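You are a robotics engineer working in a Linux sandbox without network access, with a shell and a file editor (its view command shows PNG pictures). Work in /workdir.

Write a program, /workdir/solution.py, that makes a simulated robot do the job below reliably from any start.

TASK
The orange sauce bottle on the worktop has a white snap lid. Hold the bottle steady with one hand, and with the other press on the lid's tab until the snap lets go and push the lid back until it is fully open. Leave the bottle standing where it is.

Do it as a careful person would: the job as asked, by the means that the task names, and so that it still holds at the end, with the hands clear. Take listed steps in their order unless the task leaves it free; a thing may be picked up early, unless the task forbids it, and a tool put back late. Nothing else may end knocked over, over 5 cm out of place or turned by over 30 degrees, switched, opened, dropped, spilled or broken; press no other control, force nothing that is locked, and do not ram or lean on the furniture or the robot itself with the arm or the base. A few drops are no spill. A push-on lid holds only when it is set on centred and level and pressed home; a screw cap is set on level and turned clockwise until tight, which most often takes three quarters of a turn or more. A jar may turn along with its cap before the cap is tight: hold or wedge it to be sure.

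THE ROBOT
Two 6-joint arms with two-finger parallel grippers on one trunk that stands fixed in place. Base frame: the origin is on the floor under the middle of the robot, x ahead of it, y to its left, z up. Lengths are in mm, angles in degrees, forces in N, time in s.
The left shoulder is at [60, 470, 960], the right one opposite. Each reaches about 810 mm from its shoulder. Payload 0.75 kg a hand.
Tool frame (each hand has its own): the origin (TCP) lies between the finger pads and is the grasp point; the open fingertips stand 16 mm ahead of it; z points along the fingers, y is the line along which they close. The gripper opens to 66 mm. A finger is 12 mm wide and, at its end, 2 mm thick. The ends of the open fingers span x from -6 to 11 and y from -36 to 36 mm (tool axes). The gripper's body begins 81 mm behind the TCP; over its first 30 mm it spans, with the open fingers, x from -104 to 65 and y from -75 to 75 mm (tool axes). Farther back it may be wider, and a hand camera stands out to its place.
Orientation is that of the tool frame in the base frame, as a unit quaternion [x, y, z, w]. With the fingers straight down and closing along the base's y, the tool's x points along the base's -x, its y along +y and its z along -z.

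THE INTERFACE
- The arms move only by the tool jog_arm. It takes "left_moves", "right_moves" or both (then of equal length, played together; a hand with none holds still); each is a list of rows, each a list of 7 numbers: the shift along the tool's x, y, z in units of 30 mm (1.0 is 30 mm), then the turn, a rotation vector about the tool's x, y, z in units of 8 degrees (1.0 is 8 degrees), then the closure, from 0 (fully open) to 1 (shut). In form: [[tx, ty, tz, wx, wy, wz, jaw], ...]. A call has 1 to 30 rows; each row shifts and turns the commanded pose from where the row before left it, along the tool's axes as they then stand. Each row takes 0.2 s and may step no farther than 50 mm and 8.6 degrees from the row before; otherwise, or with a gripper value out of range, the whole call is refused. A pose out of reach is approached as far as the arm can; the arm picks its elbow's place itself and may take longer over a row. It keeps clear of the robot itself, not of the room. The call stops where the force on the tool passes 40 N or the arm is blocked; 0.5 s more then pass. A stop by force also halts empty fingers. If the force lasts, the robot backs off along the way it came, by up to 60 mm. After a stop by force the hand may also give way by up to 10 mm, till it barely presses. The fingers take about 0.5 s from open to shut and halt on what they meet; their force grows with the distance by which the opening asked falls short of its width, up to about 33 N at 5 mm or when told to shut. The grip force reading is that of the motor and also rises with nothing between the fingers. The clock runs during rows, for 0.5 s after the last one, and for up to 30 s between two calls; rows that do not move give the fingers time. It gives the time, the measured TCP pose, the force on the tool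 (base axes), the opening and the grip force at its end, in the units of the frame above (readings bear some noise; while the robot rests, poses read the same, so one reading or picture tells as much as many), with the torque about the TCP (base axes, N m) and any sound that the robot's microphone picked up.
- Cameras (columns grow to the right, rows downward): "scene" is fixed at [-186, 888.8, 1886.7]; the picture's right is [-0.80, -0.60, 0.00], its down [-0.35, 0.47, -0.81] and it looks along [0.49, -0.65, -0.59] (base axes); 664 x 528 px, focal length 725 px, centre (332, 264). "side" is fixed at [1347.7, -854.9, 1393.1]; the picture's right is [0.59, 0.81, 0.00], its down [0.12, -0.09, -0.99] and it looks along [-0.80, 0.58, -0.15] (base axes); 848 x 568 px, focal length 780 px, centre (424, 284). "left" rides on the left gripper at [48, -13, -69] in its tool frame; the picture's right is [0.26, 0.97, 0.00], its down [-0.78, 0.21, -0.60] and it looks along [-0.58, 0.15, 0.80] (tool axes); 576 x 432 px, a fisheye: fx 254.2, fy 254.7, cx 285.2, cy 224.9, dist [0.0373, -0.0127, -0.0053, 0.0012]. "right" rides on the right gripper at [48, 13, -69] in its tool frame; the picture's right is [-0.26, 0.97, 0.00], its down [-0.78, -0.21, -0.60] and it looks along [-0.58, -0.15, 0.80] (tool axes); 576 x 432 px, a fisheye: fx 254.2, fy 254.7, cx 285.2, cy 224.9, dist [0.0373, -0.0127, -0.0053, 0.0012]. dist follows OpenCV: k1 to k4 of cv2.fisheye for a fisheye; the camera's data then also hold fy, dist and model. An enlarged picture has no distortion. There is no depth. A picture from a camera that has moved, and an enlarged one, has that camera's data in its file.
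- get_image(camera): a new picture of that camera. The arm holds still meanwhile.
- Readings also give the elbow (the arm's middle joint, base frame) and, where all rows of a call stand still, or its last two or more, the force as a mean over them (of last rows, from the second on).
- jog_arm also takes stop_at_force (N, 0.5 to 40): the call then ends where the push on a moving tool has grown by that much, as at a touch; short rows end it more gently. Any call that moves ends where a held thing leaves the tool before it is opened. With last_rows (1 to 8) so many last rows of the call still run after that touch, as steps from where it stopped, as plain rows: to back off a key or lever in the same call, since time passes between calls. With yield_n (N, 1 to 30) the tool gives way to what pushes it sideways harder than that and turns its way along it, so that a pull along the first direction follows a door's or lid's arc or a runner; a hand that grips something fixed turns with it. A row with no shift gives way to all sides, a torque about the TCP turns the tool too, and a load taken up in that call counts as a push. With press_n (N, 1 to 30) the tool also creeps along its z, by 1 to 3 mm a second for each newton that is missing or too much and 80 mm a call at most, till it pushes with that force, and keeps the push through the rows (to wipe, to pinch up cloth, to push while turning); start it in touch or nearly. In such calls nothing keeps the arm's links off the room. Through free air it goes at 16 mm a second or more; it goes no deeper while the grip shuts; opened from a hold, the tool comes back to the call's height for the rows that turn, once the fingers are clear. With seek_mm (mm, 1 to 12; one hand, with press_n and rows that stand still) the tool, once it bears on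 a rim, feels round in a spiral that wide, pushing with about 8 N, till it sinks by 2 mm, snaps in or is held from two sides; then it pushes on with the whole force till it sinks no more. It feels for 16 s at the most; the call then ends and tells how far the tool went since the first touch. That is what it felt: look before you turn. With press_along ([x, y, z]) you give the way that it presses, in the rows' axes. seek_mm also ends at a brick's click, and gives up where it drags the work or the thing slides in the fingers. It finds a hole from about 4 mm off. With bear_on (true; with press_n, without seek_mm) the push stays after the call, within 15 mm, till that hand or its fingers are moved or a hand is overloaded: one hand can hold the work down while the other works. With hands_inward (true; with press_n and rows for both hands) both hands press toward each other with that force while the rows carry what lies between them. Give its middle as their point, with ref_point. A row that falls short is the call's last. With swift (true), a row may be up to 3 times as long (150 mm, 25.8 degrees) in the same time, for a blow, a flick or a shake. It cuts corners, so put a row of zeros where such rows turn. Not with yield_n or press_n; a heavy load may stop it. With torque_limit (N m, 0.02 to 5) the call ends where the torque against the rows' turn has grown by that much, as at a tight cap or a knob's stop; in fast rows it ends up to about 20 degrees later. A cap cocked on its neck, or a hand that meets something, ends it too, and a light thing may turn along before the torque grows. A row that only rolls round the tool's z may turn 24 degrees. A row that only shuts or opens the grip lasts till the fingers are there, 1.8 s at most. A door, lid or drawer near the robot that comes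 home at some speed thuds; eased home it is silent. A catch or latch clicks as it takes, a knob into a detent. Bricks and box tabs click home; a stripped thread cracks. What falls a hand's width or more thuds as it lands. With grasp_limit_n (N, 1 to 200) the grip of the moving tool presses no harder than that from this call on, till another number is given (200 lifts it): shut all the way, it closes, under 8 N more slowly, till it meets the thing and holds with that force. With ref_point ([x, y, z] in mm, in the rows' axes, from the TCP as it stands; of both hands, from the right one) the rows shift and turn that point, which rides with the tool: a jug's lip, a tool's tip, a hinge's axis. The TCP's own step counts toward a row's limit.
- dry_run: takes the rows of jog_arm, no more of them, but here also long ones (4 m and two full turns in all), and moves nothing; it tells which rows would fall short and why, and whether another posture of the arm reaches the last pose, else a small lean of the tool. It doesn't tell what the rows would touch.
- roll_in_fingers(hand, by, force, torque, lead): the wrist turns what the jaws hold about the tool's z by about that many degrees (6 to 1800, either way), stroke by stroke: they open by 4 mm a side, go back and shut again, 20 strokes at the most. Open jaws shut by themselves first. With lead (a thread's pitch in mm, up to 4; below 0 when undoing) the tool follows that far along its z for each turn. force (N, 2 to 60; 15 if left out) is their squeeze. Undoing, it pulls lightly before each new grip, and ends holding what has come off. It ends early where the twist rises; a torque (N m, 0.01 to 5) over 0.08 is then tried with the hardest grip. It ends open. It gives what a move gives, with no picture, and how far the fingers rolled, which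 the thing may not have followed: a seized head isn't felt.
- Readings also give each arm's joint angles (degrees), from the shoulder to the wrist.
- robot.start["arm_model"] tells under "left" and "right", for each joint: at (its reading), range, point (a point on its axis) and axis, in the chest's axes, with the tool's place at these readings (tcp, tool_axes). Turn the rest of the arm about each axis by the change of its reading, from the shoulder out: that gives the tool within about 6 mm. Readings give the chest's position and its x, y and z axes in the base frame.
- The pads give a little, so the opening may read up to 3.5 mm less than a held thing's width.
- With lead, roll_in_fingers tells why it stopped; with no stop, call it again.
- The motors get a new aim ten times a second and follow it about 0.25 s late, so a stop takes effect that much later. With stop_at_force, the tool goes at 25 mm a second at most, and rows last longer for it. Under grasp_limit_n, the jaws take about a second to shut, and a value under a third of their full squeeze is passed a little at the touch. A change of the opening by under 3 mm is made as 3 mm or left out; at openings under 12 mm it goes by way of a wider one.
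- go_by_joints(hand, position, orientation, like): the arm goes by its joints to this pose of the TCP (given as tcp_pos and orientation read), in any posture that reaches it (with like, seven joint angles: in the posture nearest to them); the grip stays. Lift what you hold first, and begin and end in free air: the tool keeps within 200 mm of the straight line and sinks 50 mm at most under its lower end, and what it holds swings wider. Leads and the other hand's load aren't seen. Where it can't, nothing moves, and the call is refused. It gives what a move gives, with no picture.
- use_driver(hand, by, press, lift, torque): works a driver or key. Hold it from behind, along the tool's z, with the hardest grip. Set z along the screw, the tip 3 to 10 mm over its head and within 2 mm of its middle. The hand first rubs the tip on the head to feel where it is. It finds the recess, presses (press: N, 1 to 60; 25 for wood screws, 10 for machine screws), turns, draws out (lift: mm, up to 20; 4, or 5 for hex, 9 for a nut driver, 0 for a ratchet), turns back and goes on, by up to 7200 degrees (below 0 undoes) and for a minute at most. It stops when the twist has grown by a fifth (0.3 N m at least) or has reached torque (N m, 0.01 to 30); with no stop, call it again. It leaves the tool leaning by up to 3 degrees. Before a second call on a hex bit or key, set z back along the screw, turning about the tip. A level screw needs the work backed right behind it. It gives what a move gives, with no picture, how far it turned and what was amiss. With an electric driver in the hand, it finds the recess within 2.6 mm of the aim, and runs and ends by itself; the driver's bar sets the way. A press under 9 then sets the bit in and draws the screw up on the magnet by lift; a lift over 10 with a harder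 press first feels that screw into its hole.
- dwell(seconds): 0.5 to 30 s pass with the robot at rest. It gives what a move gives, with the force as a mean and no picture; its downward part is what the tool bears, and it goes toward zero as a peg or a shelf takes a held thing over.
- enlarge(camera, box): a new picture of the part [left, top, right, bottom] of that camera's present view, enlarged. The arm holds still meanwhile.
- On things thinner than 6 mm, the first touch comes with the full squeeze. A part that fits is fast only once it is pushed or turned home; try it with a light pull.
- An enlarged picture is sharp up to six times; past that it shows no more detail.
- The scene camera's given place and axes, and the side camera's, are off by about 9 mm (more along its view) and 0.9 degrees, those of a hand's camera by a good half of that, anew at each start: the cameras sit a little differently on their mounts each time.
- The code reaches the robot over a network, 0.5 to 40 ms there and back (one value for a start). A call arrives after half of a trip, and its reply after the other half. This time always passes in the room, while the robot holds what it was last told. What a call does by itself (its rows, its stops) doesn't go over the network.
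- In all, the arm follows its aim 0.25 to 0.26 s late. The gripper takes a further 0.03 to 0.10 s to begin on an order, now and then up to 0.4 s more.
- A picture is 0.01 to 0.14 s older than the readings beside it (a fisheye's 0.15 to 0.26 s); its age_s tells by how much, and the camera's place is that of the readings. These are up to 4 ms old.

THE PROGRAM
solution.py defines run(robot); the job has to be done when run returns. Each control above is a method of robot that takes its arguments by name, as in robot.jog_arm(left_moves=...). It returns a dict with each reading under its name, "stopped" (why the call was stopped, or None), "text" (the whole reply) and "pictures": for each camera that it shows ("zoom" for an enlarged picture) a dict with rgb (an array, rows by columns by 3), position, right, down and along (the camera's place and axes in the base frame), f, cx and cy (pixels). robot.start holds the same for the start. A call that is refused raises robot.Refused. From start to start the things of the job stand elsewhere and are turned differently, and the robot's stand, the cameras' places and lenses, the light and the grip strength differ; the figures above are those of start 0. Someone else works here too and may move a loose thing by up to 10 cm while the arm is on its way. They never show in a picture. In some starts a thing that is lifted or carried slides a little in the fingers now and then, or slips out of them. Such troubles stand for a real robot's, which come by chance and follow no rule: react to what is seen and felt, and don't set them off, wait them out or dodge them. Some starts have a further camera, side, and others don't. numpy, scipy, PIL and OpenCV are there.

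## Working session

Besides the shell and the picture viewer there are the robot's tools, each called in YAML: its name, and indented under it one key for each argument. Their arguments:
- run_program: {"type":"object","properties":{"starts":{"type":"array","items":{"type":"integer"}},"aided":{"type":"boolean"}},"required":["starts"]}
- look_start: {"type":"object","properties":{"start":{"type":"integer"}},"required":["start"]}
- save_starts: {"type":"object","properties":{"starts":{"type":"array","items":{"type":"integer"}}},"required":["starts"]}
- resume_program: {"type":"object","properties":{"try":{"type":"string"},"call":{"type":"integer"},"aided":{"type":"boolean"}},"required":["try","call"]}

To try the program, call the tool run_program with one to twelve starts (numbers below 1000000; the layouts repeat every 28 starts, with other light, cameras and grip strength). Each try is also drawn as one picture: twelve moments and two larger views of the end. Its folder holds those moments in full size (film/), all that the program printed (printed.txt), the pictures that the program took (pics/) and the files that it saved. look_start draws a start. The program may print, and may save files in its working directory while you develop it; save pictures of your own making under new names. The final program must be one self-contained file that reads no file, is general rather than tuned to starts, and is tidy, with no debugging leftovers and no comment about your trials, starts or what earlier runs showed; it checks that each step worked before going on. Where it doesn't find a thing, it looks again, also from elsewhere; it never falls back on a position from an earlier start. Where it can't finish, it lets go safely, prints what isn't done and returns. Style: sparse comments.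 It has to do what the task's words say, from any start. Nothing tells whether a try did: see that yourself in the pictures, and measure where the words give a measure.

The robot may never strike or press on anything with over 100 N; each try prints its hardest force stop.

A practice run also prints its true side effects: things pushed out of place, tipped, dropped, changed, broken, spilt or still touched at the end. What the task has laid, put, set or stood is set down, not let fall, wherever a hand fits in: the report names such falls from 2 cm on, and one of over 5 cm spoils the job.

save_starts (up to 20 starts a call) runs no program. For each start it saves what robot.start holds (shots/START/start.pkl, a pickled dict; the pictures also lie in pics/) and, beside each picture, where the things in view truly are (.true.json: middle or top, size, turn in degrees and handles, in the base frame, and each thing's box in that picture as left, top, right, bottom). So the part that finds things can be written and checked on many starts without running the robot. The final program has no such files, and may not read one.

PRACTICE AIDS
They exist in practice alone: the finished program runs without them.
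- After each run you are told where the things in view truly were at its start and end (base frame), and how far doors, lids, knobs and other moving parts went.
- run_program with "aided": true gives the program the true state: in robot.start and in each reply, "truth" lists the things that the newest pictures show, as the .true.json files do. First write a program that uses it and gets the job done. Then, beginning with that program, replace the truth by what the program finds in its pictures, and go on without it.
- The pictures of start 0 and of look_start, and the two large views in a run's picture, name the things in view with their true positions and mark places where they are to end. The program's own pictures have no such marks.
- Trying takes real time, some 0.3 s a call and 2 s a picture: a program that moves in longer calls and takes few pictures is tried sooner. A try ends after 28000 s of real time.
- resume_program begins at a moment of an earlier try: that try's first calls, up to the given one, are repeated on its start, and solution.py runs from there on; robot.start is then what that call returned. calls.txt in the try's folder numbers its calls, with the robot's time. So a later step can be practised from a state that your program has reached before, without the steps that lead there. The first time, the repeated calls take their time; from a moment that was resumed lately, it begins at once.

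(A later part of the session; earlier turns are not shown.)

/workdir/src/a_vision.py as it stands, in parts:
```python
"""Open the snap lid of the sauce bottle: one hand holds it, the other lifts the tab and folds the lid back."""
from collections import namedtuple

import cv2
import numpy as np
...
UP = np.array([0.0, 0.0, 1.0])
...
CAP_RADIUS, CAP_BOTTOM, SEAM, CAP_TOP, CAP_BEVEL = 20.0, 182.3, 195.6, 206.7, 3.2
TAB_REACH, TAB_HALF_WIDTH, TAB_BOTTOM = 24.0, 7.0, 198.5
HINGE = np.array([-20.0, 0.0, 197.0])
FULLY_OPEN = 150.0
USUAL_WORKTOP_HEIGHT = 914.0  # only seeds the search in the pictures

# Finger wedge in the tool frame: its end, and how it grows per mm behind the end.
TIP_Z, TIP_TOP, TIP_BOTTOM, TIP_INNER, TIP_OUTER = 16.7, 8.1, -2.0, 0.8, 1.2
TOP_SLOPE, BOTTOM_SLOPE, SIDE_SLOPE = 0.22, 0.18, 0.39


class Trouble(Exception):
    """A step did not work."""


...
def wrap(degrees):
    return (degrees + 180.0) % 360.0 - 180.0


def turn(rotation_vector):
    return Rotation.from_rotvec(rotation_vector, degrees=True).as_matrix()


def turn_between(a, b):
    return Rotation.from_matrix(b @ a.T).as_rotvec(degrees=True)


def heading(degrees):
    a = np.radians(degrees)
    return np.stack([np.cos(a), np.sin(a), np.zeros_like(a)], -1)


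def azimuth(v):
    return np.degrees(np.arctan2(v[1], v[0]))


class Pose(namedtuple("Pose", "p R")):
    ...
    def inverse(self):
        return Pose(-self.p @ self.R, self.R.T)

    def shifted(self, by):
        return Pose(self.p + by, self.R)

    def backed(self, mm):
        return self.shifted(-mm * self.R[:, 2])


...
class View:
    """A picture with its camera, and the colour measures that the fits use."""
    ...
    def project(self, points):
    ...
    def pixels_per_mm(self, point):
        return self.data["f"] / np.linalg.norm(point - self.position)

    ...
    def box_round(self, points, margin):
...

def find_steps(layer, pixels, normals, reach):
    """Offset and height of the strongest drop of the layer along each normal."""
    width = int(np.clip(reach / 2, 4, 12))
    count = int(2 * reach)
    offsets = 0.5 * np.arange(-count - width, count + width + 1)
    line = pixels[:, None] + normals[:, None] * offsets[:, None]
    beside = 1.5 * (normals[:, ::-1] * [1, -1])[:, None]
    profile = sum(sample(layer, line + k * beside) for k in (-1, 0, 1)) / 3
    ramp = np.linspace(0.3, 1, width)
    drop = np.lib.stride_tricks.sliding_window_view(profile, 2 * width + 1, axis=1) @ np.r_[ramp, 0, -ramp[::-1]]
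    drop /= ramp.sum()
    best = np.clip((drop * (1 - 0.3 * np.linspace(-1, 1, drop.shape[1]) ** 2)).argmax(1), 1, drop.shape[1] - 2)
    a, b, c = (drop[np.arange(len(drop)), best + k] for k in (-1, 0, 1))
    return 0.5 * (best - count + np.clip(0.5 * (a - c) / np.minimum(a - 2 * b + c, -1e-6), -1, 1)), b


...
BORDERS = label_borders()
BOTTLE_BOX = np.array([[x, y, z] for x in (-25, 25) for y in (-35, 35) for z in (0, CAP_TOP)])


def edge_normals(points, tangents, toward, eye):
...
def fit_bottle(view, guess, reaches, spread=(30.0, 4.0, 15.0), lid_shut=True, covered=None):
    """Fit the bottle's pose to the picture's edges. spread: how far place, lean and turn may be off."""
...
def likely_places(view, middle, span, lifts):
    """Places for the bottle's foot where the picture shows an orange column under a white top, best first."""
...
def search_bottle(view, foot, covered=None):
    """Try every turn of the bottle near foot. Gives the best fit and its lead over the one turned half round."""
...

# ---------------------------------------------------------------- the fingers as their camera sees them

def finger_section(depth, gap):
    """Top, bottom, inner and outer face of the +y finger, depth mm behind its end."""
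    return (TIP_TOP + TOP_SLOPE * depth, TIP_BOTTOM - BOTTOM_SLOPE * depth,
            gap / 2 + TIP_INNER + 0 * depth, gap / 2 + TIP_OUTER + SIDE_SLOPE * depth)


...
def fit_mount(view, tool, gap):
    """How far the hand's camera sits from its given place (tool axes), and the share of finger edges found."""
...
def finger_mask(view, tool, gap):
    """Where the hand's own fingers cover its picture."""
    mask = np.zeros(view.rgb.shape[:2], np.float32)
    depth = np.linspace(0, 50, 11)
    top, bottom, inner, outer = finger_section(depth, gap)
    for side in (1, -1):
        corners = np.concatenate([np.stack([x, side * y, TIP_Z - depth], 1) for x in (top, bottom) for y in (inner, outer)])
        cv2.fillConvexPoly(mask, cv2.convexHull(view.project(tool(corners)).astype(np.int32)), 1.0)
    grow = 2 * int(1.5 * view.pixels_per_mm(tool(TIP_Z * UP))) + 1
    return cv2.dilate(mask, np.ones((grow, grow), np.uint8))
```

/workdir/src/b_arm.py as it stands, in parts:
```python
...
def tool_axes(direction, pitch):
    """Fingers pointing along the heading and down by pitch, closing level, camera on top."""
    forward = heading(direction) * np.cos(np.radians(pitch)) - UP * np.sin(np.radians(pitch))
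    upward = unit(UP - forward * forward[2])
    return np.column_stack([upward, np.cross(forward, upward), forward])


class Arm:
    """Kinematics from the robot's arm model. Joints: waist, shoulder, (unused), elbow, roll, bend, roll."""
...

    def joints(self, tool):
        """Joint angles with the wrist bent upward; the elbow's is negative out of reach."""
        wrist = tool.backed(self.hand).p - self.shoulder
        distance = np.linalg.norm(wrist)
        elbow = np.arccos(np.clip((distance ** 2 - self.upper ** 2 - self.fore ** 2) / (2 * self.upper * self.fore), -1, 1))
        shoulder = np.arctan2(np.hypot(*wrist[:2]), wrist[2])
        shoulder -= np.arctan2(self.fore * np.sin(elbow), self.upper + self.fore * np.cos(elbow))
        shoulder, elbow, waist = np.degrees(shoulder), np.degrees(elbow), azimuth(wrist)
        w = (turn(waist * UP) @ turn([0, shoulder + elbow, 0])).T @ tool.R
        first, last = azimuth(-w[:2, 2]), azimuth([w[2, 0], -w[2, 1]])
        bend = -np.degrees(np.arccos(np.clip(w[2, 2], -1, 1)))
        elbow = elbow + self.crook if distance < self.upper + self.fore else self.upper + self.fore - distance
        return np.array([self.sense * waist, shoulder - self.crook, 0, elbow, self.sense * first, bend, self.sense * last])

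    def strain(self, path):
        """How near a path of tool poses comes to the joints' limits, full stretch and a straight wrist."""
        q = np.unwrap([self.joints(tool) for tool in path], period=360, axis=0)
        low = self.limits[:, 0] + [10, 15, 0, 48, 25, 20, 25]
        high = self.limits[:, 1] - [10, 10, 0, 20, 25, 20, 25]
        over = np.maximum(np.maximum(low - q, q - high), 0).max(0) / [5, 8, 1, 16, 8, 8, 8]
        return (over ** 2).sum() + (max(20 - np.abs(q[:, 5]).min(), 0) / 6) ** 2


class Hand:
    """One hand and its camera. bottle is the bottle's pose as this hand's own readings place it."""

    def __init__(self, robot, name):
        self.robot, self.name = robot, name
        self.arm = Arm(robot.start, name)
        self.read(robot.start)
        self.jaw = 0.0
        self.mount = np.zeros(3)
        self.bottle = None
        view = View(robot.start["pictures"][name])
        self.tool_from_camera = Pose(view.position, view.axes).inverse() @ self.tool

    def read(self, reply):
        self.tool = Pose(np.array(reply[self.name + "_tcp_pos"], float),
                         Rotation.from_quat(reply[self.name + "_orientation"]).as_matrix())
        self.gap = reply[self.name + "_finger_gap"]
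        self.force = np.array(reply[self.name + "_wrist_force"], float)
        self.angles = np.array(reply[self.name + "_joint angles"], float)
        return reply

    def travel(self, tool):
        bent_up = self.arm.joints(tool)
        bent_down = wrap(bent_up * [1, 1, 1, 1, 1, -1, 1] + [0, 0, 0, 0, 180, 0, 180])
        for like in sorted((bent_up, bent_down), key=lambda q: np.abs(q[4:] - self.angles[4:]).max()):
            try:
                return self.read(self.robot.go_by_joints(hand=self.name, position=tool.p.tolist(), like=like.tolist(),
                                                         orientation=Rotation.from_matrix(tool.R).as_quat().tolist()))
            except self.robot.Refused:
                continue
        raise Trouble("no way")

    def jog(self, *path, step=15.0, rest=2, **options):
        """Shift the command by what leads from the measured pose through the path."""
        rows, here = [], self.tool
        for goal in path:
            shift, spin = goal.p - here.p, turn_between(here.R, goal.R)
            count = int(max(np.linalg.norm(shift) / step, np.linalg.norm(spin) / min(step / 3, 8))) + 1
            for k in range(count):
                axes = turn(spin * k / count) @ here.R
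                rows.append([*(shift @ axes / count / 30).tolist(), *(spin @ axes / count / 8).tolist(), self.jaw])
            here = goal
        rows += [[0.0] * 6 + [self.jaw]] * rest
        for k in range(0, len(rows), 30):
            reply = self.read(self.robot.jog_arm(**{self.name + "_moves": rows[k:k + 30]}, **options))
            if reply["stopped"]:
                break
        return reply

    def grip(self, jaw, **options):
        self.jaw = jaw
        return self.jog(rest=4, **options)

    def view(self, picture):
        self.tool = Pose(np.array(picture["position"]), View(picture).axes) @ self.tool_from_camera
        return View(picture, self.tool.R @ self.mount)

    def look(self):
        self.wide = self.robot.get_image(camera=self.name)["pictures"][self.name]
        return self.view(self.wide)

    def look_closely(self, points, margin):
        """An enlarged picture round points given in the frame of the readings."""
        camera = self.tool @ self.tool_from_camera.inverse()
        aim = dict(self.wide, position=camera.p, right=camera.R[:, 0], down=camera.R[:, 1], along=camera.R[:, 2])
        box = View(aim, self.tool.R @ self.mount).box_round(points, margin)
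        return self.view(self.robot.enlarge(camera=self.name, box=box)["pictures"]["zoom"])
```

```bash
cd /workdir && python3 - <<'EOF'
s=open('src/a_vision.py').read()
s=s.replace("TAB_REACH, TAB_HALF_WIDTH, TAB_BOTTOM = 24.0, 7.0, 198.5\n","")
marker="# ---------------------------------------------------------------- the fingers as their camera sees them"
lid='''def lid_match(view, bottle, covered):
    """For each of LID_ANGLES, how well a lid at that angle explains the picture."""
    ring = heading(np.arange(0.0, 360, 10))
    layers = ((CAP_RADIUS, SEAM), (CAP_RADIUS, CAP_TOP - CAP_BEVEL), (CAP_RADIUS - CAP_BEVEL, CAP_TOP))
    lid = np.concatenate([radius * ring + z * UP for radius, z in layers]) - HINGE
    collar = np.concatenate([CAP_RADIUS * ring + z * UP for z in (CAP_BOTTOM, SEAM)])
    evidence = (view.white - 0.5) * (1 - covered) * (1 - hull_mask(view, bottle(collar)))
    area = np.pi * (CAP_RADIUS * view.pixels_per_mm(bottle(HINGE))) ** 2
    return np.array([(evidence * hull_mask(view, bottle(HINGE + lid @ turn([0, angle, 0])))).sum() / area for angle in LID_ANGLES])


'''
s=s.replace(marker,lid+marker)
s=s.replace("FULLY_OPEN = 150.0\n","FULLY_OPEN = 150.0\nLID_ANGLES = np.arange(0.0, 161, 2)\n")
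s=s.replace('''def find_steps(''','''def hull_mask(view, points):
    mask = np.zeros(view.rgb.shape[:2], np.float32)
    return cv2.fillConvexPoly(mask, cv2.convexHull(view.project(points).astype(np.int32)), 1.0)


def find_steps(''')
old=s[s.index("    mask = np.zeros(view.rgb.shape[:2], np.float32)\n    depth"):]
new='''    depth = np.linspace(0, 50, 11)
    top, bottom, inner, outer = finger_section(depth, gap)
    corners = np.concatenate([np.stack([x, y, TIP_Z - depth], 1) for x in (top, bottom) for y in (inner, outer)])
    mask = np.maximum(*(hull_mask(view, tool(corners * [1, side, 1])) for side in (1, -1)))
    grow = 2 * int(1.5 * view.pixels_per_mm(tool(TIP_Z * UP))) + 1
    return cv2.dilate(mask, np.ones((grow, grow), np.uint8))
'''
s=s.replace(old,new)
s=s.replace("BOTTLE_BOX = np.array([[x, y, z] for x in (-25, 25) for y in (-35, 35) for z in (0, CAP_TOP)])\n",
"BOTTLE_BOX = np.array([[x, y, z] for x in (-25, 25) for y in (-35, 35) for z in (0, CAP_TOP)])\nLID_BOX = np.array([[x, y, z] for x in (-55, 20) for y in (-20, 20) for z in (150, 235)])\n")
open('src/a_vision.py','w').write(s)

s=open('src/b_arm.py').read()
s=s[:s.index("class Hand:")]+'''class Hand:
    """One hand and its camera. bottle is the bottle's pose as this hand's own readings place it."""

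    def __init__(self, robot, name):
        self.robot, self.name = robot, name
        self.arm = Arm(robot.start, name)
        self.read(robot.start)
        self.jaw = 0.0
        self.bottle = None
        self.wide = robot.start["pictures"][name]
        view = View(self.wide)
        self.camera = self.tool.inverse() @ Pose(view.position, view.axes)
        self.mount, self.mount_quality = fit_mount(view, self.tool, self.gap)

    def read(self, reply):
        self.tool = Pose(np.array(reply[self.name + "_tcp_pos"], float),
                         Rotation.from_quat(reply[self.name + "_orientation"]).as_matrix())
        self.gap = reply[self.name + "_finger_gap"]
        self.force = np.array(reply[self.name + "_wrist_force"], float)
        self.angles = np.array(reply[self.name + "_joint angles"], float)
        return reply

    @property
    def pose(self):
        """The tool in the bottle's frame."""
        return self.bottle.inverse() @ self.tool

    def travel(self, tool):
        """Go a long way through free air, by way of a higher pose if the robot finds no direct one."""
        for goal in (tool, tool.backed(30).shifted(50 * UP), tool.backed(40).shifted(120 * UP)):
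            bent_up = self.arm.joints(goal)
            bent_down = wrap(bent_up * [1, 1, 1, 1, 1, -1, 1] + [0, 0, 0, 0, 180, 0, 180])
            for like in sorted((bent_up, bent_down), key=lambda q: np.abs(q[4:] - self.angles[4:]).max()):
                try:
                    self.read(self.robot.go_by_joints(hand=self.name, position=goal.p.tolist(), like=like.tolist(),
                                                      orientation=Rotation.from_matrix(goal.R).as_quat().tolist()))
                except self.robot.Refused:
                    continue
                return self.jog(tool)
        raise Trouble(f"the {self.name} arm finds no way to the bottle")

    def jog(self, *path, step=15.0, rest=1, **options):
        """Shift the command by what leads from the measured pose through the path."""
        rows, here = [], self.tool
        for goal in path:
            shift, spin = goal.p - here.p, turn_between(here.R, goal.R)
            count = int(max(np.linalg.norm(shift) / step, np.linalg.norm(spin) / 5)) + 1
            for k in range(count):
                axes = turn(spin * k / count) @ here.R
                rows.append([*(shift @ axes / count / 30).tolist(), *(spin @ axes / count / 8).tolist(), self.jaw])
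            here = goal
        rows += [[0.0] * 6 + [self.jaw]] * rest
        for k in range(0, len(rows), 30):
            reply = self.read(self.robot.jog_arm(**{self.name + "_moves": rows[k:k + 30]}, **options))
            if reply["stopped"]:
                raise Trouble(f"the {self.name} hand was stopped: {reply['stopped']}")

    def grip(self, jaw):
        self.jaw = jaw
        self.jog(rest=4)

    def is_at(self, goal, tolerance):
        return (np.abs(self.pose.p - goal.p) < tolerance).all()

    def reach(self, goal, tolerance=3.0, tries=4):
        """Go to a pose in the bottle's frame, making up for what the soft joints lag."""
        for _ in range(tries):
            self.jog(self.bottle @ goal)
            if self.is_at(goal, tolerance):
                break

    def servo(self, goal, tolerance, box=BOTTLE_BOX, rounds=4):
        """Go to a pose in the bottle's frame and confirm it in the camera."""
        for _ in range(rounds):
            self.reach(goal, tolerance)
            self.track(box)
            if self.is_at(goal, tolerance):
                return
        if not self.is_at(goal, 2 * np.asarray(tolerance)):
            raise Trouble(f"the {self.name} hand does not get to its place")

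    def view(self, picture):
        view = View(picture, self.tool.R @ self.mount)
        self.tool = Pose(np.array(picture["position"]), view.axes) @ self.camera.inverse()
        return view, finger_mask(view, self.tool, self.gap)

    def look(self):
        """A whole picture; with open fingers it also serves to check the camera's mount."""
        self.wide = self.robot.get_image(camera=self.name)["pictures"][self.name]
        self.view(self.wide)
        mount, quality = fit_mount(View(self.wide), self.tool, self.gap)
        if quality > self.mount_quality:
            self.mount, self.mount_quality = mount, quality
        return self.view(self.wide)[0]

    def look_closely(self, points):
        """An enlarged picture round points given in the frame of the readings, and where the fingers cover it."""
        camera = self.tool @ self.camera
        aim = dict(self.wide, position=camera.p, right=camera.R[:, 0], down=camera.R[:, 1], along=camera.R[:, 2])
        box = View(aim, self.tool.R @ self.mount).box_round(points, 18.0)
        return self.view(self.robot.enlarge(camera=self.name, box=box)["pictures"]["zoom"])

    def find(self, near, span=140):
        """Search round near for the bottle."""
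        for foot in likely_places(self.look(), near, (span, span), [-20, 0, 20]):
            view, covered = self.look_closely(foot + BOTTLE_BOX)
            fit, lead = search_bottle(view, foot, covered)
            if fit.body > 0.45 and fit.cap > 0.35 and lead > 0.1:
                self.bottle = fit.pose
                return True
        return False

    def track(self, box=BOTTLE_BOX, lid_shut=True):
        view, covered = self.look_closely(self.bottle(box))
        fit = fit_bottle(view, self.bottle, (10, 6, 4, 2, 1.2), (8.0, 1.5, 2.0), lid_shut, covered)
        if fit.body + fit.cap < 0.6:
            raise Trouble(f"the {self.name} hand lost sight of the bottle")
        self.bottle = fit.pose
        return view, covered
'''
open('src/b_arm.py','w').write(s)
EOF
cat > src/c_job.py <<'EOF'


# ---------------------------------------------------------------- tool poses in the bottle's frame

def hand_pose(point, direction, pitch, on_tool):
    axes = tool_axes(direction, pitch)
    return Pose(np.asarray(point, float) - axes @ on_tool, axes)


def lookout_pose(direction):
    return hand_pose((CAP_TOP + 75) * UP, direction, 0, [0, 0, 105])


def hold_pose(direction):
    return hand_pose(HOLD_HEIGHT * UP, direction, 0, [TIP_MIDDLE, 0, 4])


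def tab_pose(direction, distance=CAP_RADIUS + 1, height=SEAM - 6):
    """The upper corner of the shut fingertips beside the cap, under the tab."""
    return hand_pose([distance, 2 * heading(direction)[1], height], direction, 0, [TIP_TOP, 0, TIP_Z])


def fold_pose(direction, angle):
    """The fingertips against the lid's underside when it stands at angle."""
    radius, pitch = np.interp(angle, [30, 70, 150], [39, 30, 30]), np.interp(angle, [30, 110], [0, 18])
    point = HINGE + turn([0, -angle, 0]) @ [radius, 4 * heading(direction)[1], -5]
    return hand_pose(point, direction, pitch, [TIP_MIDDLE, 0, TIP_Z])


Plan = namedtuple("Plan", "cost opener holder opener_heading holder_heading")


def plans(hands, bottle):
    """Every way to share out the work, with headings in the base frame."""
    yaw = azimuth(bottle.R[:, 0])

    def options(hand, poses):
        straight = azimuth(bottle.p - hand.arm.shoulder)
        for way in straight + np.arange(-60.0, 61, 4):
            path = [bottle @ pose for pose in poses(way - yaw)]
            yield way, hand.arm.strain(path) + ((way - straight) / 50) ** 2

    def opening(way):
        return [lookout_pose(way), tab_pose(way, 45), tab_pose(way), fold_pose(way, 60), fold_pose(way, 160)]

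    def holding(way):
        return [lookout_pose(way), hold_pose(way).backed(60), hold_pose(way)]

    for opener, holder in (hands, hands[::-1]):
        holds = list(options(holder, holding))
        for way, strain in options(opener, opening):
            askew = abs(wrap(way - yaw - 180))
            for hold, hold_strain in holds:
                crowding = max(115 - abs(wrap(way - hold)), 0)
                behind_hinge = max(35 - abs(wrap(hold - yaw)), 0)
                cost = (askew / 45) ** 2 + (max(askew - 70, 0) / 8) ** 2 + (crowding / 15) ** 2 + (behind_hinge / 22) ** 2
                yield Plan(cost + strain + hold_strain, opener, holder, way, hold)


def upright(pose):
    return Pose(pose.p, turn(azimuth(pose.R[:, 0]) * UP))


# ---------------------------------------------------------------- the job

class Job:
    def __init__(self, robot):
        self.robot = robot
        self.hands = Hand(robot, "left"), Hand(robot, "right")
        self.ways = {}  # the hands that are down at the bottle, with their headings in its frame
        self.lid = 0.0

    def locate(self):
        """A rough pose of the bottle from the fixed cameras, else from the hands' cameras."""
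        middle = np.array([500.0, 0.0, USUAL_WORKTOP_HEIGHT])
        for camera in ("scene", "side", "scene"):
            if camera in self.robot.start["pictures"]:
                view = View(self.robot.get_image(camera=camera)["pictures"][camera])
                for foot in likely_places(view, middle, (400, 550), [0]):
                    fit, lead = search_bottle(view, foot)
                    if fit.body > 0.45 and lead > 0.15:
                        return upright(fit.pose)
        for hand in self.hands:
            side = np.sign(hand.arm.shoulder[1])
            hand.travel(Pose(middle + [-150, 230 * side, 360], tool_axes(-65 * side, 15)))
            if hand.find(middle, 400):
                return upright(hand.bottle)
        raise Trouble("the bottle was not found")

    def take_position(self):
        """Bring both hands to where they look down on the bottle, until both see it where it was expected."""
        bottle = self.locate()
        for _ in range(4):
            self.plan = plan = min(plans(self.hands, bottle), key=lambda p: p.cost)
            for hand, way in ((plan.opener, plan.opener_heading), (plan.holder, plan.holder_heading)):
                hand.travel(Pose(bottle.p, np.eye(3)) @ lookout_pose(way))
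                if not hand.find(bottle.p):
                    bottle = self.locate()
                    break
                offset = bottle.inverse() @ hand.bottle
                if np.linalg.norm(offset(SEAM * UP)[:2]) > 45 or abs(azimuth(offset.R[:, 0])) > 15:
                    bottle = upright(hand.bottle)
                    break
            else:
                return
        raise Trouble("the hands do not see the bottle where it was expected")

    def take_hold(self):
        hand = self.plan.holder
        way = self.ways[hand] = self.plan.holder_heading - azimuth(hand.bottle.R[:, 0])
        hold = hold_pose(way)
        hand.servo(hold.backed(80).shifted(50 * UP), 15.0)
        hand.servo(hold.backed(65).shifted(4 * UP), 8.0)
        hand.servo(hold.backed(35).shifted(4 * UP), [3.0, 3.0, 5.0])
        hand.reach(hold.backed(17).shifted(2 * UP), tries=1)
        hand.servo(hold, [2.5, 2.5, 3.0])
        hand.grip(1.0)
        if not 30 < hand.gap < 61:
            raise Trouble("the fingers did not close on the bottle's shoulder")
        hand.jog(rest=8, press_n=HOLD_DOWN_FORCE, press_along=(-UP @ hand.tool.R).tolist(), bear_on=True)
        hand.track()
        if not hand.is_at(hold, [9.0, 9.0, 16.0]):
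            raise Trouble("the bottle does not sit between the fingers")

    def measure_lid(self):
        hand = self.plan.opener
        view, covered = hand.track(LID_BOX, lid_shut=False)
        self.lid = LID_ANGLES[lid_match(view, hand.bottle, covered).argmax()]

    def lift_tab(self):
        hand = self.plan.opener
        hand.track()
        way = self.ways[hand] = self.plan.opener_heading - azimuth(hand.bottle.R[:, 0])
        hand.servo(tab_pose(way, 60, SEAM + 25).backed(25), 12.0)
        hand.grip(1.0)
        hand.servo(tab_pose(way, 42), 5.0, CAP_BOX)
        hand.servo(tab_pose(way, 28), [2.0, 2.5, 3.0], CAP_BOX)
        hand.servo(tab_pose(way), [1.0, 3.0, 3.5], CAP_BOX)
        for _ in range(12):
            height = hand.pose([TIP_TOP, 0, TIP_Z])[2]
            if height > CAP_TOP:
                return
            if hand.force[2] < -MOST_LIFT_FORCE:
                break
            hand.jog(hand.bottle @ tab_pose(way, CAP_RADIUS, height + 6))
        raise Trouble("the snap does not let go")

    def fold_lid(self):
        hand = self.plan.opener
        way = self.ways[hand]
        for angle in np.arange(35.0, FULLY_OPEN, 14):
            hand.reach(fold_pose(way, angle), 6.0, tries=2)
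        for _ in range(2):
            hand.jog(hand.bottle @ fold_pose(way, FULLY_OPEN + 14))

    def withdraw(self, hand):
        """Open the hand and take it back to its lookout: the holder level, the opener upward first."""
        if hand not in self.ways:
            return
        way = self.ways.pop(hand)
        if hand is self.plan.holder:
            hand.jog(hand.tool.shifted(3 * UP))
            hand.grip(0.0)
            for distance in (12, 30, 60):
                hand.reach(hold_pose(way).backed(distance).shifted(5 * UP), 5.0, tries=2)
        else:
            pose = hand.pose
            clear = pose.shifted(25 * UP) if pose([TIP_TOP, 0, TIP_Z])[2] > CAP_TOP else pose.shifted([20, 0, 0])
            hand.reach(clear, 8.0, tries=2)
        hand.reach(lookout_pose(way), 15.0)
        hand.grip(0.0)


def run(robot):
    job = Job(robot)
    job.take_position()
    job.take_hold()
    job.lift_tab()
    job.measure_lid()
    job.fold_lid()
    job.withdraw(job.plan.opener)
    job.measure_lid()
    job.withdraw(job.plan.holder)
    job.measure_lid()
EOF
python3 - <<'EOF'
s=open('/workdir/src/a_vision.py').read()
s=s.replace("LID_BOX =","CAP_BOX = np.array([[x, y, z] for x in (-20, 20) for y in (-20, 20) for z in (165, CAP_TOP)])\nLID_BOX =")
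s=s.replace("TOP_SLOPE, BOTTOM_SLOPE, SIDE_SLOPE = 0.22, 0.18, 0.39\n","TOP_SLOPE, BOTTOM_SLOPE, SIDE_SLOPE = 0.22, 0.18, 0.39\nTIP_MIDDLE = (TIP_TOP + TIP_BOTTOM) / 2\n\nHOLD_HEIGHT = 163.0\nHOLD_DOWN_FORCE, MOST_LIFT_FORCE = 18.0, 28.0\n")
open('/workdir/src/a_vision.py','w').write(s)
EOF
cat src/a_vision.py src/b_arm.py src/c_job.py > /tmp/sol.py
cat > dev/t3.py <<'EOF'
import sys,pickle,json,time; sys.path.insert(0,'/tmp')
from sol import *
import sol
np.set_printoptions(precision=0,suppress=True,linewidth=200)
class H: pass
for s in range(28):
    st=pickle.load(open(f'shots/{s}/start.pkl','rb')); t=json.load(open(f'shots/{s}/pics/000_scene.true.json'))['things'][0]
    hands=[]
    for n in ('left','right'):
        h=H(); h.name=n; h.arm=Arm(st,n); hands.append(h)
    b=Pose(np.array([*t['centre'][:2],914.]),turn((t['yaw']-90)*UP)); yaw=wrap(t['yaw']-90)
    t0=time.time(); p=min(plans(hands,b),key=lambda p:p.cost)
    rad=lambda h:azimuth(b.p-h.arm.shoulder)
    qo=p.opener.arm.joints(b@tab_pose(p.opener_heading-yaw)); qh=p.holder.arm.joints(b@hold_pose(p.holder_heading-yaw).backed(60))
    print(f"{s:2d} {b.p[:2]} tab {yaw:5.0f} {p.opener.name:5} cost {p.cost:4.1f} psi {wrap(p.opener_heading-yaw-180):4.0f} dO {p.opener_heading-rad(p.opener):4.0f} dH {p.holder_heading-rad(p.holder):4.0f} sep {abs(wrap(p.opener_heading-p.holder_heading)):4.0f} hold {wrap(p.holder_heading-yaw):4.0f}",qo,qh,f'{time.time()-t0:.1f}')
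EOF
python3 dev/t3.py
```

```text
 0 [538.  18.] tab   165 left  cost  0.8 psi  -16 dO   12 dH   36 sep  113 hold  -83 [ 51.  20.   0.  95.  40. -31. 144.] [  27.   33.    0.   77.  -76.  -57. -115.] 0.1
 1 [529. -64.] tab   107 left  cost  2.4 psi   12 dO  -12 dH   16 sep  118 hold  -50 [  42.   29.    0.   79.  -46.  -26. -137.] [  30.   13.    0.  111.  -43.  -42. -145.] 0.1
 2 [ 494. -146.] tab    10 right cost 15.6 psi  -93 dO   60 dH  -16 sep  168 hold  -81 [  13.   31.    0.   76.  -88.  -84. -108.] [  47.   35.    0.   74.  -54.  -30. -130.] 0.1
 3 [402.  21.] tab  -138 right cost  0.2 psi    1 dO  -12 dH  -16 sep  112 hold   69 [ 63.  10.   0. 110.  36. -35. 150.] [  40.    4.    0.  123.  -43.  -46. -147.] 0.1
 4 [531. -18.] tab    85 left  cost  0.7 psi   25 dO  -24 dH   12 sep  126 hold  -29 [  33.   29.    0.   81.  -66.  -41. -121.] [  36.   17.    0.  105.  -35.  -37. -151.] 0.1
 5 [523. -21.] tab   175 left  cost  1.0 psi  -26 dO   16 dH   36 sep  111 hold  -95 [ 56.  25.   0.  87.  52. -33. 133.] [  24.   27.    0.   89.  -74.  -59. -120.] 0.1
 6 [ 478. -100.] tab   -72 right cost  1.1 psi  -30 dO   36 dH   16 sep  115 hold   34 [  20.   15.    0.  102.  -74.  -61. -122.] [ 63.  27.   0.  89.  48. -35. 138.] 0.1
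 7 [428. -19.] tab   -81 right cost  0.6 psi  -20 dO   28 dH   16 sep  116 hold   44 [  33.   14.    0.  104.  -65.  -52. -127.] [ 64.  11.   0. 113.  43. -43. 146.] 0.1
 8 [496. -48.] tab    34 left  cost  2.4 psi   56 dO  -40 dH   20 sep  154 hold   30 [  33.   42.    0.   58.  -84.  -58. -101.] [  30.   12.    0.  112.  -51.  -47. -140.] 0.1
 9 [ 388. -132.] tab   168 left  cost  0.9 psi  -33 dO   16 dH   20 sep  111 hold -102 [ 71.  27.   0.  83.  54. -32. 131.] [  24.   -9.    0.  139.  -55.  -55. -141.] 0.1
10 [487. -56.] tab   -37 right cost  2.3 psi  -47 dO   52 dH  -16 sep  163 hold  -30 [  22.   33.    0.   72.  -86.  -75. -106.] [  41.   22.    0.   97.  -45.  -38. -141.] 0.1
11 [ 519. -113.] tab    81 left  cost 17.6 psi   31 dO  -16 dH   16 sep  122 hold  -27 [  44.   38.    0.   64.  -65.  -27. -118.] [  25.    7.    0.  120.  -43.  -45. -147.] 0.1
12 [510. -34.] tab    27 left  cost  2.8 psi   65 dO  -40 dH   16 sep  148 hold   33 [  31.   42.    0.   57.  -84.  -58. -101.] [  33.   14.    0.  109.  -43.  -42. -145.] 0.1
13 [ 316. -184.] tab  -174 right cost  0.5 psi   26 dO  -16 dH  -12 sep  113 hold   93 [ 73. -26.   0. 148.  58. -50. 134.] [  62.   25.    0.   92.  -38.  -32. -147.] 0.1
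14 [567.  46.] tab  -101 right cost  9.8 psi  -25 dO    8 dH  -20 sep  113 hold   41 [  41.   31.    0.   76.  -38.  -22. -144.] [  28.   20.    0.   99.  -52.  -42. -136.] 0.1
15 [ 383. -120.] tab   133 left  cost  0.3 psi    2 dO   16 dH   20 sep  113 hold  -66 [ 70.  23.   0.  90.  49. -33. 136.] [  26.   -8.    0.  138.  -54.  -55. -141.] 0.1
16 [481. -23.] tab   -55 right cost  1.6 psi  -34 dO   44 dH   24 sep  116 hold   29 [  26.   30.    0.   78.  -81.  -66. -110.] [ 64.  20.   0.  99.  59. -47. 132.] 0.1
17 [599.  55.] tab  -168 left  cost  2.3 psi  -66 dO  -16 dH   16 sep  114 hold -132 [  32.   25.    0.   86.  -47.  -30. -137.] [  36.   35.    0.   74.  -54.  -30. -130.] 0.1
18 [413.  15.] tab   -32 right cost  2.1 psi  -42 dO   52 dH  -16 sep  174 hold  -36 [  32.   34.    0.   71.  -86.  -75. -106.] [  39.    6.    0.  121.  -43.  -45. -147.] 0.1
19 [524.  63.] tab  -136 right cost  2.4 psi   17 dO   12 dH  -16 sep  118 hold   79 [  44.   28.    0.   82.  -42.  -26. -141.] [  30.   12.    0.  112.  -43.  -42. -146.] 0.1
20 [435. -23.] tab    64 left  cost  1.0 psi   27 dO  -36 dH  -16 sep  123 hold  -30 [  34.   25.    0.   87.  -75.  -57. -116.] [ 62.   7.   0. 119.  43. -45. 147.] 0.1
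21 [408.  34.] tab  -108 right cost  0.2 psi   -5 dO   12 dH  -16 sep  135 hold   41 [  48.   12.    0.  107.  -36.  -35. -149.] [  38.    3.    0.  125.  -43.  -46. -147.] 0.1
22 [453.   5.] tab  -103 right cost  0.3 psi  -11 dO   16 dH  -16 sep  132 hold   37 [  40.   14.    0.  104.  -46.  -38. -140.] [  38.   11.    0.  114.  -43.  -43. -146.] 0.1
23 [510.  14.] tab   120 left  cost  0.1 psi    3 dO  -12 dH   12 sep  116 hold  -61 [  38.   17.    0.  100.  -38.  -32. -147.] [  39.   18.    0.  103.  -35.  -36. -150.] 0.1
24 [570.  84.] tab   120 left  cost  0.2 psi    7 dO  -16 dH   16 sep  116 hold  -57 [  28.   18.    0.   98.  -47.  -36. -139.] [  39.   35.    0.   74.  -54.  -30. -130.] 0.1
25 [464. -86.] tab   123 left  cost  0.5 psi   -9 dO  -12 dH   16 sep  126 hold  -63 [  48.   25.    0.   88.  -40.  -28. -143.] [  30.    3.    0.  125.  -43.  -46. -147.] 0.1
26 [344. -51.] tab     0 left  cost  3.3 psi   63 dO  -56 dH  -16 sep  157 hold   40 [  39.   38.    0.   65.  -87.  -78. -103.] [ 72.  -5.   0. 135.  45. -49. 147.] 0.1
27 [ 421. -137.] tab    99 left  cost  1.7 psi   10 dO  -12 dH   16 sep  130 hold  -40 [  53.   28.    0.   81.  -45.  -27. -138.] [  26.   -8.    0.  138.  -46.  -50. -147.] 0.1
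```

```bash
cd /workdir && python3 - <<'EOF'
s=open('src/b_arm.py').read()
old=s[s.index("    def joints(self, tool):"):s.index("class Hand:")]
new='''    def joints(self, tool):
        """Joint angles with a positive bend of the wrist; the elbow's is negative out of reach."""
        wrist = tool.backed(self.hand).p - self.shoulder
        distance = np.linalg.norm(wrist)
        elbow = np.arccos(np.clip((distance ** 2 - self.upper ** 2 - self.fore ** 2) / (2 * self.upper * self.fore), -1, 1))
        shoulder = np.arctan2(np.hypot(*wrist[:2]), wrist[2])
        shoulder -= np.arctan2(self.fore * np.sin(elbow), self.upper + self.fore * np.cos(elbow))
        shoulder, elbow, waist = np.degrees(shoulder), np.degrees(elbow), azimuth(wrist)
        w = (turn(waist * UP) @ turn([0, shoulder + elbow, 0])).T @ tool.R
        first, last = azimuth(w[:2, 2]), azimuth([-w[2, 0], w[2, 1]])
        bend = np.degrees(np.arccos(np.clip(w[2, 2], -1, 1)))
        elbow = elbow + self.crook if distance < self.upper + self.fore else self.upper + self.fore - distance
        return np.array([self.sense * waist, shoulder - self.crook, 0, elbow, self.sense * first, bend, self.sense * last])

    def strain(self, path):
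        """How near a path of tool poses comes to the joints' limits, full stretch and a straight wrist."""
        q = np.unwrap([self.joints(tool) for tool in path], period=360, axis=0)
        low = self.limits[:, 0] + [10, 15, 0, 50, 30, 0, 30]
        high = self.limits[:, 1] - [10, 10, 0, 20, 30, 25, 30]
        over = np.maximum(np.maximum(low - q, q - high), 0).max(0) / [5, 8, 1, 13, 8, 8, 8]
        return (over ** 2).sum() + (max(22 - q[:, 5].min(), 0) / 6) ** 2


'''
s=s.replace(old,new)
old=s[s.index("    def travel(self, tool):"):s.index("    def jog(self")]
new='''    def travel(self, tool):
        """Go a long way through free air, by way of a higher pose if the robot finds no direct one."""
        for goal in (tool, tool.backed(30).shifted(40 * UP), tool.backed(70).shifted(100 * UP)):
            try:
                self.read(self.robot.go_by_joints(hand=self.name, position=goal.p.tolist(),
                                                  orientation=Rotation.from_matrix(goal.R).as_quat().tolist(),
                                                  like=self.arm.joints(goal).tolist()))
            except self.robot.Refused:
                continue
            return self.jog(tool)
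        raise Trouble(f"the {self.name} arm finds no way to the bottle")

'''
s=s.replace(old,new)
old=s[s.index("    def find(self"):s.index("    def track(self")]
s=s.replace(old,'''    def find(self, near, span=140):
        """Search round near for the bottle."""
        for foot in likely_places(self.look(), near, (span, span), [-20, 0, 20]):
            view, covered = self.look_closely(foot + BOTTLE_BOX)
            fit, lead = search_bottle(view, foot, covered)
            if fit.body > 0.45 and fit.cap > 0.35 and lead > 0.1:
                self.bottle = fit.pose
                return True
        return False

''')
s=s.replace('''    def travel(self, tool):''','''    def way(self, base_heading):
        """A heading in the bottle's frame."""
        return wrap(base_heading - azimuth(self.bottle.R[:, 0]))

    def travel(self, tool):''')
open('src/b_arm.py','w').write(s)

s=open('src/c_job.py').read()
old=s[s.index("def fold_pose("):s.index("def upright(")]
new='''def fold_pose(way, angle, pitch):
    """The fingertips against the lid's underside when it stands at angle."""
    radius = np.interp(angle, [30, 70, 110, 150], [39, 30, 30, 34])
    point = HINGE + turn([0, -angle, 0]) @ [radius, 4 * heading(way)[1], -5]
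    return hand_pose(point, way, np.interp(angle, [30, 110], [0, pitch]), [TIP_MIDDLE, 0, TIP_Z])


# ---------------------------------------------------------------- sharing out the work

Plan = namedtuple("Plan", "opener opener_heading fold_pitch holder holder_heading")


def headings(hand):
    """Headings in the base frame to choose from, each with a cost for its angle to the arm."""
    straight = azimuth(hand.bottle.p - hand.arm.shoulder)
    return [(h, ((h - straight) / 55) ** 2) for h in range(-180, 180, 4) if abs(h - straight) < 85]


def holding_cost(hand, way):
    path = [lookout_pose(way), hold_pose(way).backed(65), hold_pose(way)]
    behind_hinge = max(35 - abs(way), 0)
    return hand.arm.strain([hand.bottle @ pose for pose in path]) + (behind_hinge / 22) ** 2


def opening_cost(hand, way, pitch):
    path = [lookout_pose(way), tab_pose(way, 45), tab_pose(way), *(fold_pose(way, a, pitch) for a in (60, 110, 160))]
    askew = 180 - abs(way)
    cost = (askew / 45) ** 2 + (max(askew - 70, 0) / 8) ** 2 + ((18 - pitch) / 12) ** 2
    return hand.arm.strain([hand.bottle @ pose for pose in path]) + cost


def rate_plans(hands):
    costs = {}
    for opener, holder in (hands, hands[::-1]):
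        holds = [(h, cost + holding_cost(holder, holder.way(h))) for h, cost in headings(holder)]
        for (h, cost), pitch in product(headings(opener), (0, 6, 12, 18)):
            cost += opening_cost(opener, opener.way(h), pitch)
            for hold, hold_cost in holds:
                crowding = max(115 - abs(wrap(h - hold)), 0)
                costs[Plan(opener, h, pitch, holder, hold)] = cost + hold_cost + (crowding / 15) ** 2
    return costs


'''
s=s.replace(old,new).replace("direction","way")
old=s[s.index("    def take_position(self):"):s.index("    def take_hold(self):")]
new='''    def take_position(self):
        """Bring both hands to where they look down on the bottle, with a plan that suits what they see."""
        self.expect(self.locate())
        plan = None
        for _ in range(5):
            costs = rate_plans(self.hands)
            best = min(costs, key=costs.get)
            if plan and costs.get(plan, np.inf) < costs[best] + 1.5:
                self.plan = plan
                return
            plan = best
            for hand, h in ((plan.opener, plan.opener_heading), (plan.holder, plan.holder_heading)):
                expected = upright(hand.bottle)
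                hand.travel(expected @ lookout_pose(hand.way(h)))
                found = hand.find(expected.p)
                if not found or np.linalg.norm(hand.bottle(SEAM * UP) - expected(SEAM * UP)) > 50:
                    self.expect(upright(hand.bottle) if found else self.locate())
                    plan = None
                    break
        raise Trouble("the hands do not see the bottle where it was expected")

    def expect(self, bottle):
        for hand in self.hands:
            hand.bottle = bottle

'''
s=s.replace(old,new)
s=s.replace("self.plan.holder_heading - azimuth(hand.bottle.R[:, 0])","hand.way(self.plan.holder_heading)").replace("self.plan.opener_heading - azimuth(hand.bottle.R[:, 0])","hand.way(self.plan.opener_heading)")
s=s.replace("fold_pose(way, angle), 6.0","fold_pose(way, angle, self.plan.fold_pitch), 6.0").replace("fold_pose(way, FULLY_OPEN + 14)","fold_pose(way, FULLY_OPEN + 14, self.plan.fold_pitch)")
s=s.replace("return Pose(pose.p, turn(azimuth(pose.R[:, 0]) * UP))","return Pose(pose(SEAM * UP) - SEAM * UP, turn(azimuth(pose.R[:, 0]) * UP))")
open('src/c_job.py','w').write(s)
s=open('src/a_vision.py').read()
s=s.replace("from collections import namedtuple\n","from collections import namedtuple\nfrom itertools import product\n")
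open('src/a_vision.py','w').write(s)
EOF
cat src/a_vision.py src/b_arm.py src/c_job.py > /tmp/sol.py
cat > dev/t3.py <<'EOF'
import sys,pickle,json,time; sys.path.insert(0,'/tmp')
from sol import *
import sol
np.set_printoptions(precision=0,suppress=True,linewidth=200)
class H(Hand):
    def __init__(s): pass
for s in range(28):
    st=pickle.load(open(f'shots/{s}/start.pkl','rb')); t=json.load(open(f'shots/{s}/pics/000_scene.true.json'))['things'][0]
    hands=[]
    b=Pose(np.array([*t['centre'][:2],914.]),turn((t['yaw']-90)*UP)); yaw=wrap(t['yaw']-90)
    for n in ('left','right'):
        h=H(); h.name=n; h.arm=Arm(st,n); h.bottle=b; hands.append(h)
    t0=time.time(); c=rate_plans(hands); p=min(c,key=c.get)
    rad=lambda h:azimuth(b.p-h.arm.shoulder)
    qo=p.opener.arm.joints(b@tab_pose(p.opener_heading-yaw)); qf=p.opener.arm.joints(b@fold_pose(p.opener_heading-yaw,150,p.fold_pitch)); qh=p.holder.arm.joints(b@hold_pose(p.holder_heading-yaw))
    print(f"{s:2d} {b.p[:2]} tab {yaw:4.0f} {p.opener.name:5} c {c[p]:4.1f} psi {wrap(p.opener_heading-yaw-180):3.0f} p{p.fold_pitch:2d} dO {p.opener_heading-rad(p.opener):3.0f} dH {p.holder_heading-rad(p.holder):3.0f} sep {abs(wrap(p.opener_heading-p.holder_heading)):3.0f} hold {wrap(p.holder_heading-yaw):4.0f}",qo[3:],qf[3:],qh[3:],f'{time.time()-t0:.1f}')
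EOF
python3 dev/t3.py
```

```text
 0 [538.  18.] tab  165 left  c  0.7 psi -13 p18 dO  15 dH  38 sep 112 hold  -81 [  93. -132.   34.  -42.] [  59.  -44.   27. -133.] [ 61. 100.  53.  74.] 0.5
 1 [529. -64.] tab  107 left  c  1.6 psi   9 p 6 dO -15 dH  15 sep 120 hold  -51 [ 78. 126.  29.  50.] [ 45.  66.  21. 113.] [ 98. 140.  36.  35.] 0.5
 2 [ 494. -146.] tab   10 right c  7.8 psi -82 p18 dO  71 dH  15 sep 148 hold  -50 [60. 89. 95. 80.] [72. 72. 91. 86.] [  51. -112.   22.  -67.] 0.5
 3 [402.  21.] tab -138 right c  0.2 psi  -2 p18 dO -15 dH -19 sep 112 hold   66 [ 109. -137.   38.  -36.] [  78.  -57.   23. -118.] [110. 134.  43.  37.] 0.4
 4 [531. -18.] tab   85 left  c  0.7 psi  27 p18 dO -22 dH  12 sep 124 hold  -29 [ 82. 117.  39.  57.] [ 50.  48.  35. 128.] [ 90. 144.  31.  32.] 0.4
 5 [523. -21.] tab  175 left  c  0.9 psi -27 p18 dO  15 dH  36 sep 112 hold  -95 [  88. -131.   32.  -44.] [  54.  -38.   27. -139.] [ 77. 106.  53.  64.] 0.4
 6 [ 478. -100.] tab  -72 right c  1.0 psi -28 p18 dO  38 dH  14 sep 120 hold   32 [100. 104.  64.  60.] [84. 73. 50. 95.] [  72. -132.   26.  -45.] 0.5
 7 [428. -19.] tab  -81 right c  0.5 psi -19 p18 dO  29 dH  13 sep 120 hold   41 [103. 113.  53.  54.] [ 81.  69.  39. 102.] [ 100. -145.   35.  -30.] 0.5
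 8 [496. -48.] tab   34 left  c  2.5 psi  62 p18 dO -34 dH  20 sep 148 hold   30 [ 66. 101.  51.  73.] [ 55.  62.  46. 112.] [ 99. 131.  41.  41.] 0.5
 9 [ 388. -132.] tab  168 left  c  0.8 psi -32 p18 dO  17 dH  22 sep 112 hold -100 [  83. -124.   33.  -51.] [  50.  -41.   31. -137.] [129. 129.  51.  37.] 0.5
10 [487. -56.] tab  -37 right c  2.1 psi -39 p18 dO  60 dH -17 sep 172 hold  -31 [61. 91. 83. 79.] [58. 71. 76. 96.] [ 80. 129.  32.  46.] 0.5
11 [ 519. -113.] tab   81 left  c  5.0 psi  31 p 0 dO -16 dH  14 sep 120 hold  -29 [ 64. 115.  27.  63.] [ 35.  77.  20. 104.] [108. 144.  38.  30.] 0.3
12 [510. -34.] tab   27 left  c  2.9 psi  69 p18 dO -36 dH  16 sep 144 hold   33 [63. 99. 53. 75.] [ 57.  64.  48. 110.] [ 96. 137.  36.  37.] 0.3
13 [ 316. -184.] tab -174 right c  0.5 psi  22 p18 dO -20 dH -15 sep 112 hold   90 [ 146. -116.   56.  -49.] [125. -75.  30. -97.] [ 72. 129.  28.  48.] 0.3
14 [567.  46.] tab -101 right c  2.4 psi -19 p 6 dO  14 dH -16 sep 116 hold   45 [ 73. 125.  27.  52.] [ 40.  59.  20. 121.] [ 86. 134.  33.  41.] 0.3
15 [ 383. -120.] tab  133 left  c  0.4 psi  -1 p18 dO  13 dH  17 sep 112 hold  -69 [  91. -137.   31.  -39.] [  51.  -37.   28. -141.] [130. 139.  47.  31.] 0.5
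16 [481. -23.] tab  -55 right c  1.5 psi -33 p18 dO  45 dH  26 sep 116 hold   31 [77. 98. 67. 71.] [ 63.  69.  59. 101.] [  84. -119.   42.  -54.] 0.4
17 [599.  55.] tab -168 left  c  2.3 psi -64 p18 dO -14 dH  16 sep 112 hold -132 [ 87. 137.  29.  39.] [ 50.  45.  33. 132.] [ 50. 110.  23.  68.] 0.4
18 [413.  15.] tab  -32 right c  1.8 psi -36 p18 dO  58 dH -16 sep 180 hold  -36 [62. 92. 81. 78.] [57. 71. 74. 97.] [108. 140.  40.  32.] 0.5
19 [524.  63.] tab -136 right c  1.8 psi  20 p 6 dO  15 dH -15 sep 120 hold   80 [ 80. 130.  29.  46.] [ 44.  68.  23. 112.] [ 99. 141.  36.  34.] 0.5
20 [435. -23.] tab   64 left  c  0.9 psi  24 p18 dO -39 dH -18 sep 124 hold  -32 [ 84. 102.  61.  66.] [ 63.  67.  52. 104.] [ 106. -136.   41.  -36.] 0.5
21 [408.  34.] tab -108 right c  0.2 psi   0 p18 dO  17 dH -17 sep 140 hold   40 [105. 133.  38.  40.] [ 74.  56.  26. 119.] [112. 139.  42.  33.] 0.6
22 [453.   5.] tab -103 right c  0.2 psi  -9 p18 dO  18 dH -14 sep 132 hold   39 [103. 131.  39.  42.] [ 73.  56.  26. 119.] [101. 142.  36.  32.] 0.5
23 [510.  14.] tab  120 left  c  0.1 psi   0 p18 dO -15 dH  13 sep 120 hold  -60 [ 99. 136.  34.  38.] [ 64.  47.  26. 130.] [ 87. 141.  30.  35.] 0.6
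24 [570.  84.] tab  120 left  c  0.2 psi   8 p18 dO -15 dH  17 sep 116 hold  -56 [ 99. 135.  35.  39.] [ 65.  47.  25. 129.] [ 50. 108.  24.  70.] 0.5
25 [464. -86.] tab  123 left  c  0.6 psi -11 p12 dO -14 dH  16 sep 128 hold  -63 [ 87. 135.  30.  41.] [ 50.  52.  24. 126.] [113. 140.  42.  32.] 0.5
26 [344. -51.] tab    0 left  c  3.0 psi  60 p18 dO -59 dH -16 sep 160 hold   40 [61. 92. 81. 79.] [65. 72. 75. 94.] [ 124. -141.   44.  -30.] 0.5
27 [ 421. -137.] tab   99 left  c  1.5 psi   5 p 6 dO -17 dH  13 sep 132 hold  -43 [ 79. 124.  31.  52.] [ 46.  70.  23. 109.] [128. 146.  43.  26.] 0.5
```

```bash
cd /workdir && cat > dev/trace.py <<'EOF'


import pickle
np.set_printoptions(precision=1, suppress=True, linewidth=200)
LOG, LINES, STATE = [], [], dict(truth='', lid=None, t=0, n=0)
def _tr(reply):
    t = reply.get('truth') or []
    b = [x for x in t if x['name'] == 'burger sauce bottle']; l = [x for x in t if 'lid' in x['name']]
    if l: STATE['lid'] = l[0]['now']
    if b: STATE['b'] = f"B{[int(v) for v in b[0]['centre']]} y{b[0]['yaw']:.0f} t{b[0]['tilt']}"
    STATE['truth'] = f"{STATE.get('b','')} L{STATE['lid']}"
def _line(*a):
    LINES.append(f"[{STATE['n']:3d} {STATE['t']:5.1f}] " + ' '.join(str(x) for x in a)); open('trace.txt', 'w').write('\n'.join(LINES) + '\n')
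class Proxy:
    def __init__(s, robot): s.r = robot; s.start = robot.start; s.Refused = robot.Refused; _tr(robot.start)
    def __getattr__(s, name):
        def call(**k):
            try: reply = getattr(s.r, name)(**k)
            except s.Refused as e: _line('REFUSED', name, e); print('REFUSED', name, e); raise
            STATE['n'] += 1; STATE['t'] = reply.get('time_s', STATE['t']); _tr(reply)
            extra = [x for x in reply['text'].split('\n') if x and not x.startswith(('left_', 'right_', 'time_s', 'chest', 'left joints', 'right joints'))]
            if extra and name not in ('get_image', 'enlarge'): _line('   TEXT', name, extra)
            return reply
        return call
def _wrap(cls, name, after):
    f = getattr(cls, name)
    def g(self, *a, **k):
        try: r = f(self, *a, **k)
        except Trouble as e: _line('TROUBLE in', name, e); raise
        after(self, r, *a, **k); return r
    setattr(cls, name, g)
def _jog(h, r, *path, **k):
    if h.bottle is None: return
    e = (h.pose.p - (h.bottle.inverse() @ path[-1]).p) if path else ''
    _line('  jog', h.name[0], 'tip', h.pose([TIP_TOP, 0, TIP_Z]), 'err', e, 'F', h.force, 'gap', h.gap, STATE['truth'])
_wrap(Hand, 'jog', _jog)
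_fit = fit_bottle
def fit_bottle(view, guess, reaches, spread=(30.0, 4.0, 15.0), lid_shut=True, covered=None):
    f = _fit(view, guess, reaches, spread, lid_shut, covered)
    if spread[0] < 20:
        _line(' track', f'q {f.body:.2f} {f.cap:.2f}', 'moved', guess.inverse()(f.pose(190 * UP)) - 190 * UP, 'turn', turn_between(guess.R, f.pose.R))
        LOG.append(dict(tag='track', n=STATE['n'], pic=view.data, pos=view.position, guess=tuple(guess), pose=tuple(f.pose), covered=covered > .5, lid=STATE['lid'], lid_shut=lid_shut))
    return f
_search = search_bottle
def search_bottle(view, foot, covered=None):
    f, lead = _search(view, foot, covered)
    _line('search', f'q {f.body:.2f} {f.cap:.2f} lead {lead:.2f}', f.pose(190 * UP), f'yaw {azimuth(f.pose.R[:,0]):.0f}', STATE['truth'])
    return f, lead
def _phase(name):
    def after(j, r, *a, **k):
        more = ''
        if name == 'take_position':
            p = j.plan; more = f'{p.opener.name} psi {wrap(p.opener.way(p.opener_heading)-180):.0f} p{p.fold_pitch} hold {p.holder.way(p.holder_heading):.0f} mounts ' + ' '.join(f'{h.mount}{h.mount_quality:.2f}' for h in j.hands)
        if name == 'measure_lid': more = f'seen {j.lid}'
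        if name == 'take_hold': more = f'gap {j.plan.holder.gap} {j.plan.holder.pose.p}'
        _line('==', name, more, STATE['truth'])
        if name in ('take_position', 'measure_lid'): print(name[:4], more, STATE['truth'] if name == 'measure_lid' else '')
    _wrap(Job, name, after)
for _n in [n for n in vars(Job) if not n.startswith('_') and n != 'expect']: _phase(_n)
_run = run
def run(robot):
    try: _run(Proxy(robot))
    finally: pickle.dump(LOG, open('log.pkl', 'wb'))
EOF
cat > dev/build.sh <<'EOF'
cd /workdir; cat src/a_vision.py src/b_arm.py src/c_job.py > /tmp/sol.py
if [ "$1" = final ]; then cp /tmp/sol.py solution.py; else cat /tmp/sol.py dev/trace.py > solution.py; fi
python3 -m py_compile solution.py; rm -rf __pycache__
EOF
sh dev/build.sh
```

```text
(no output)
```

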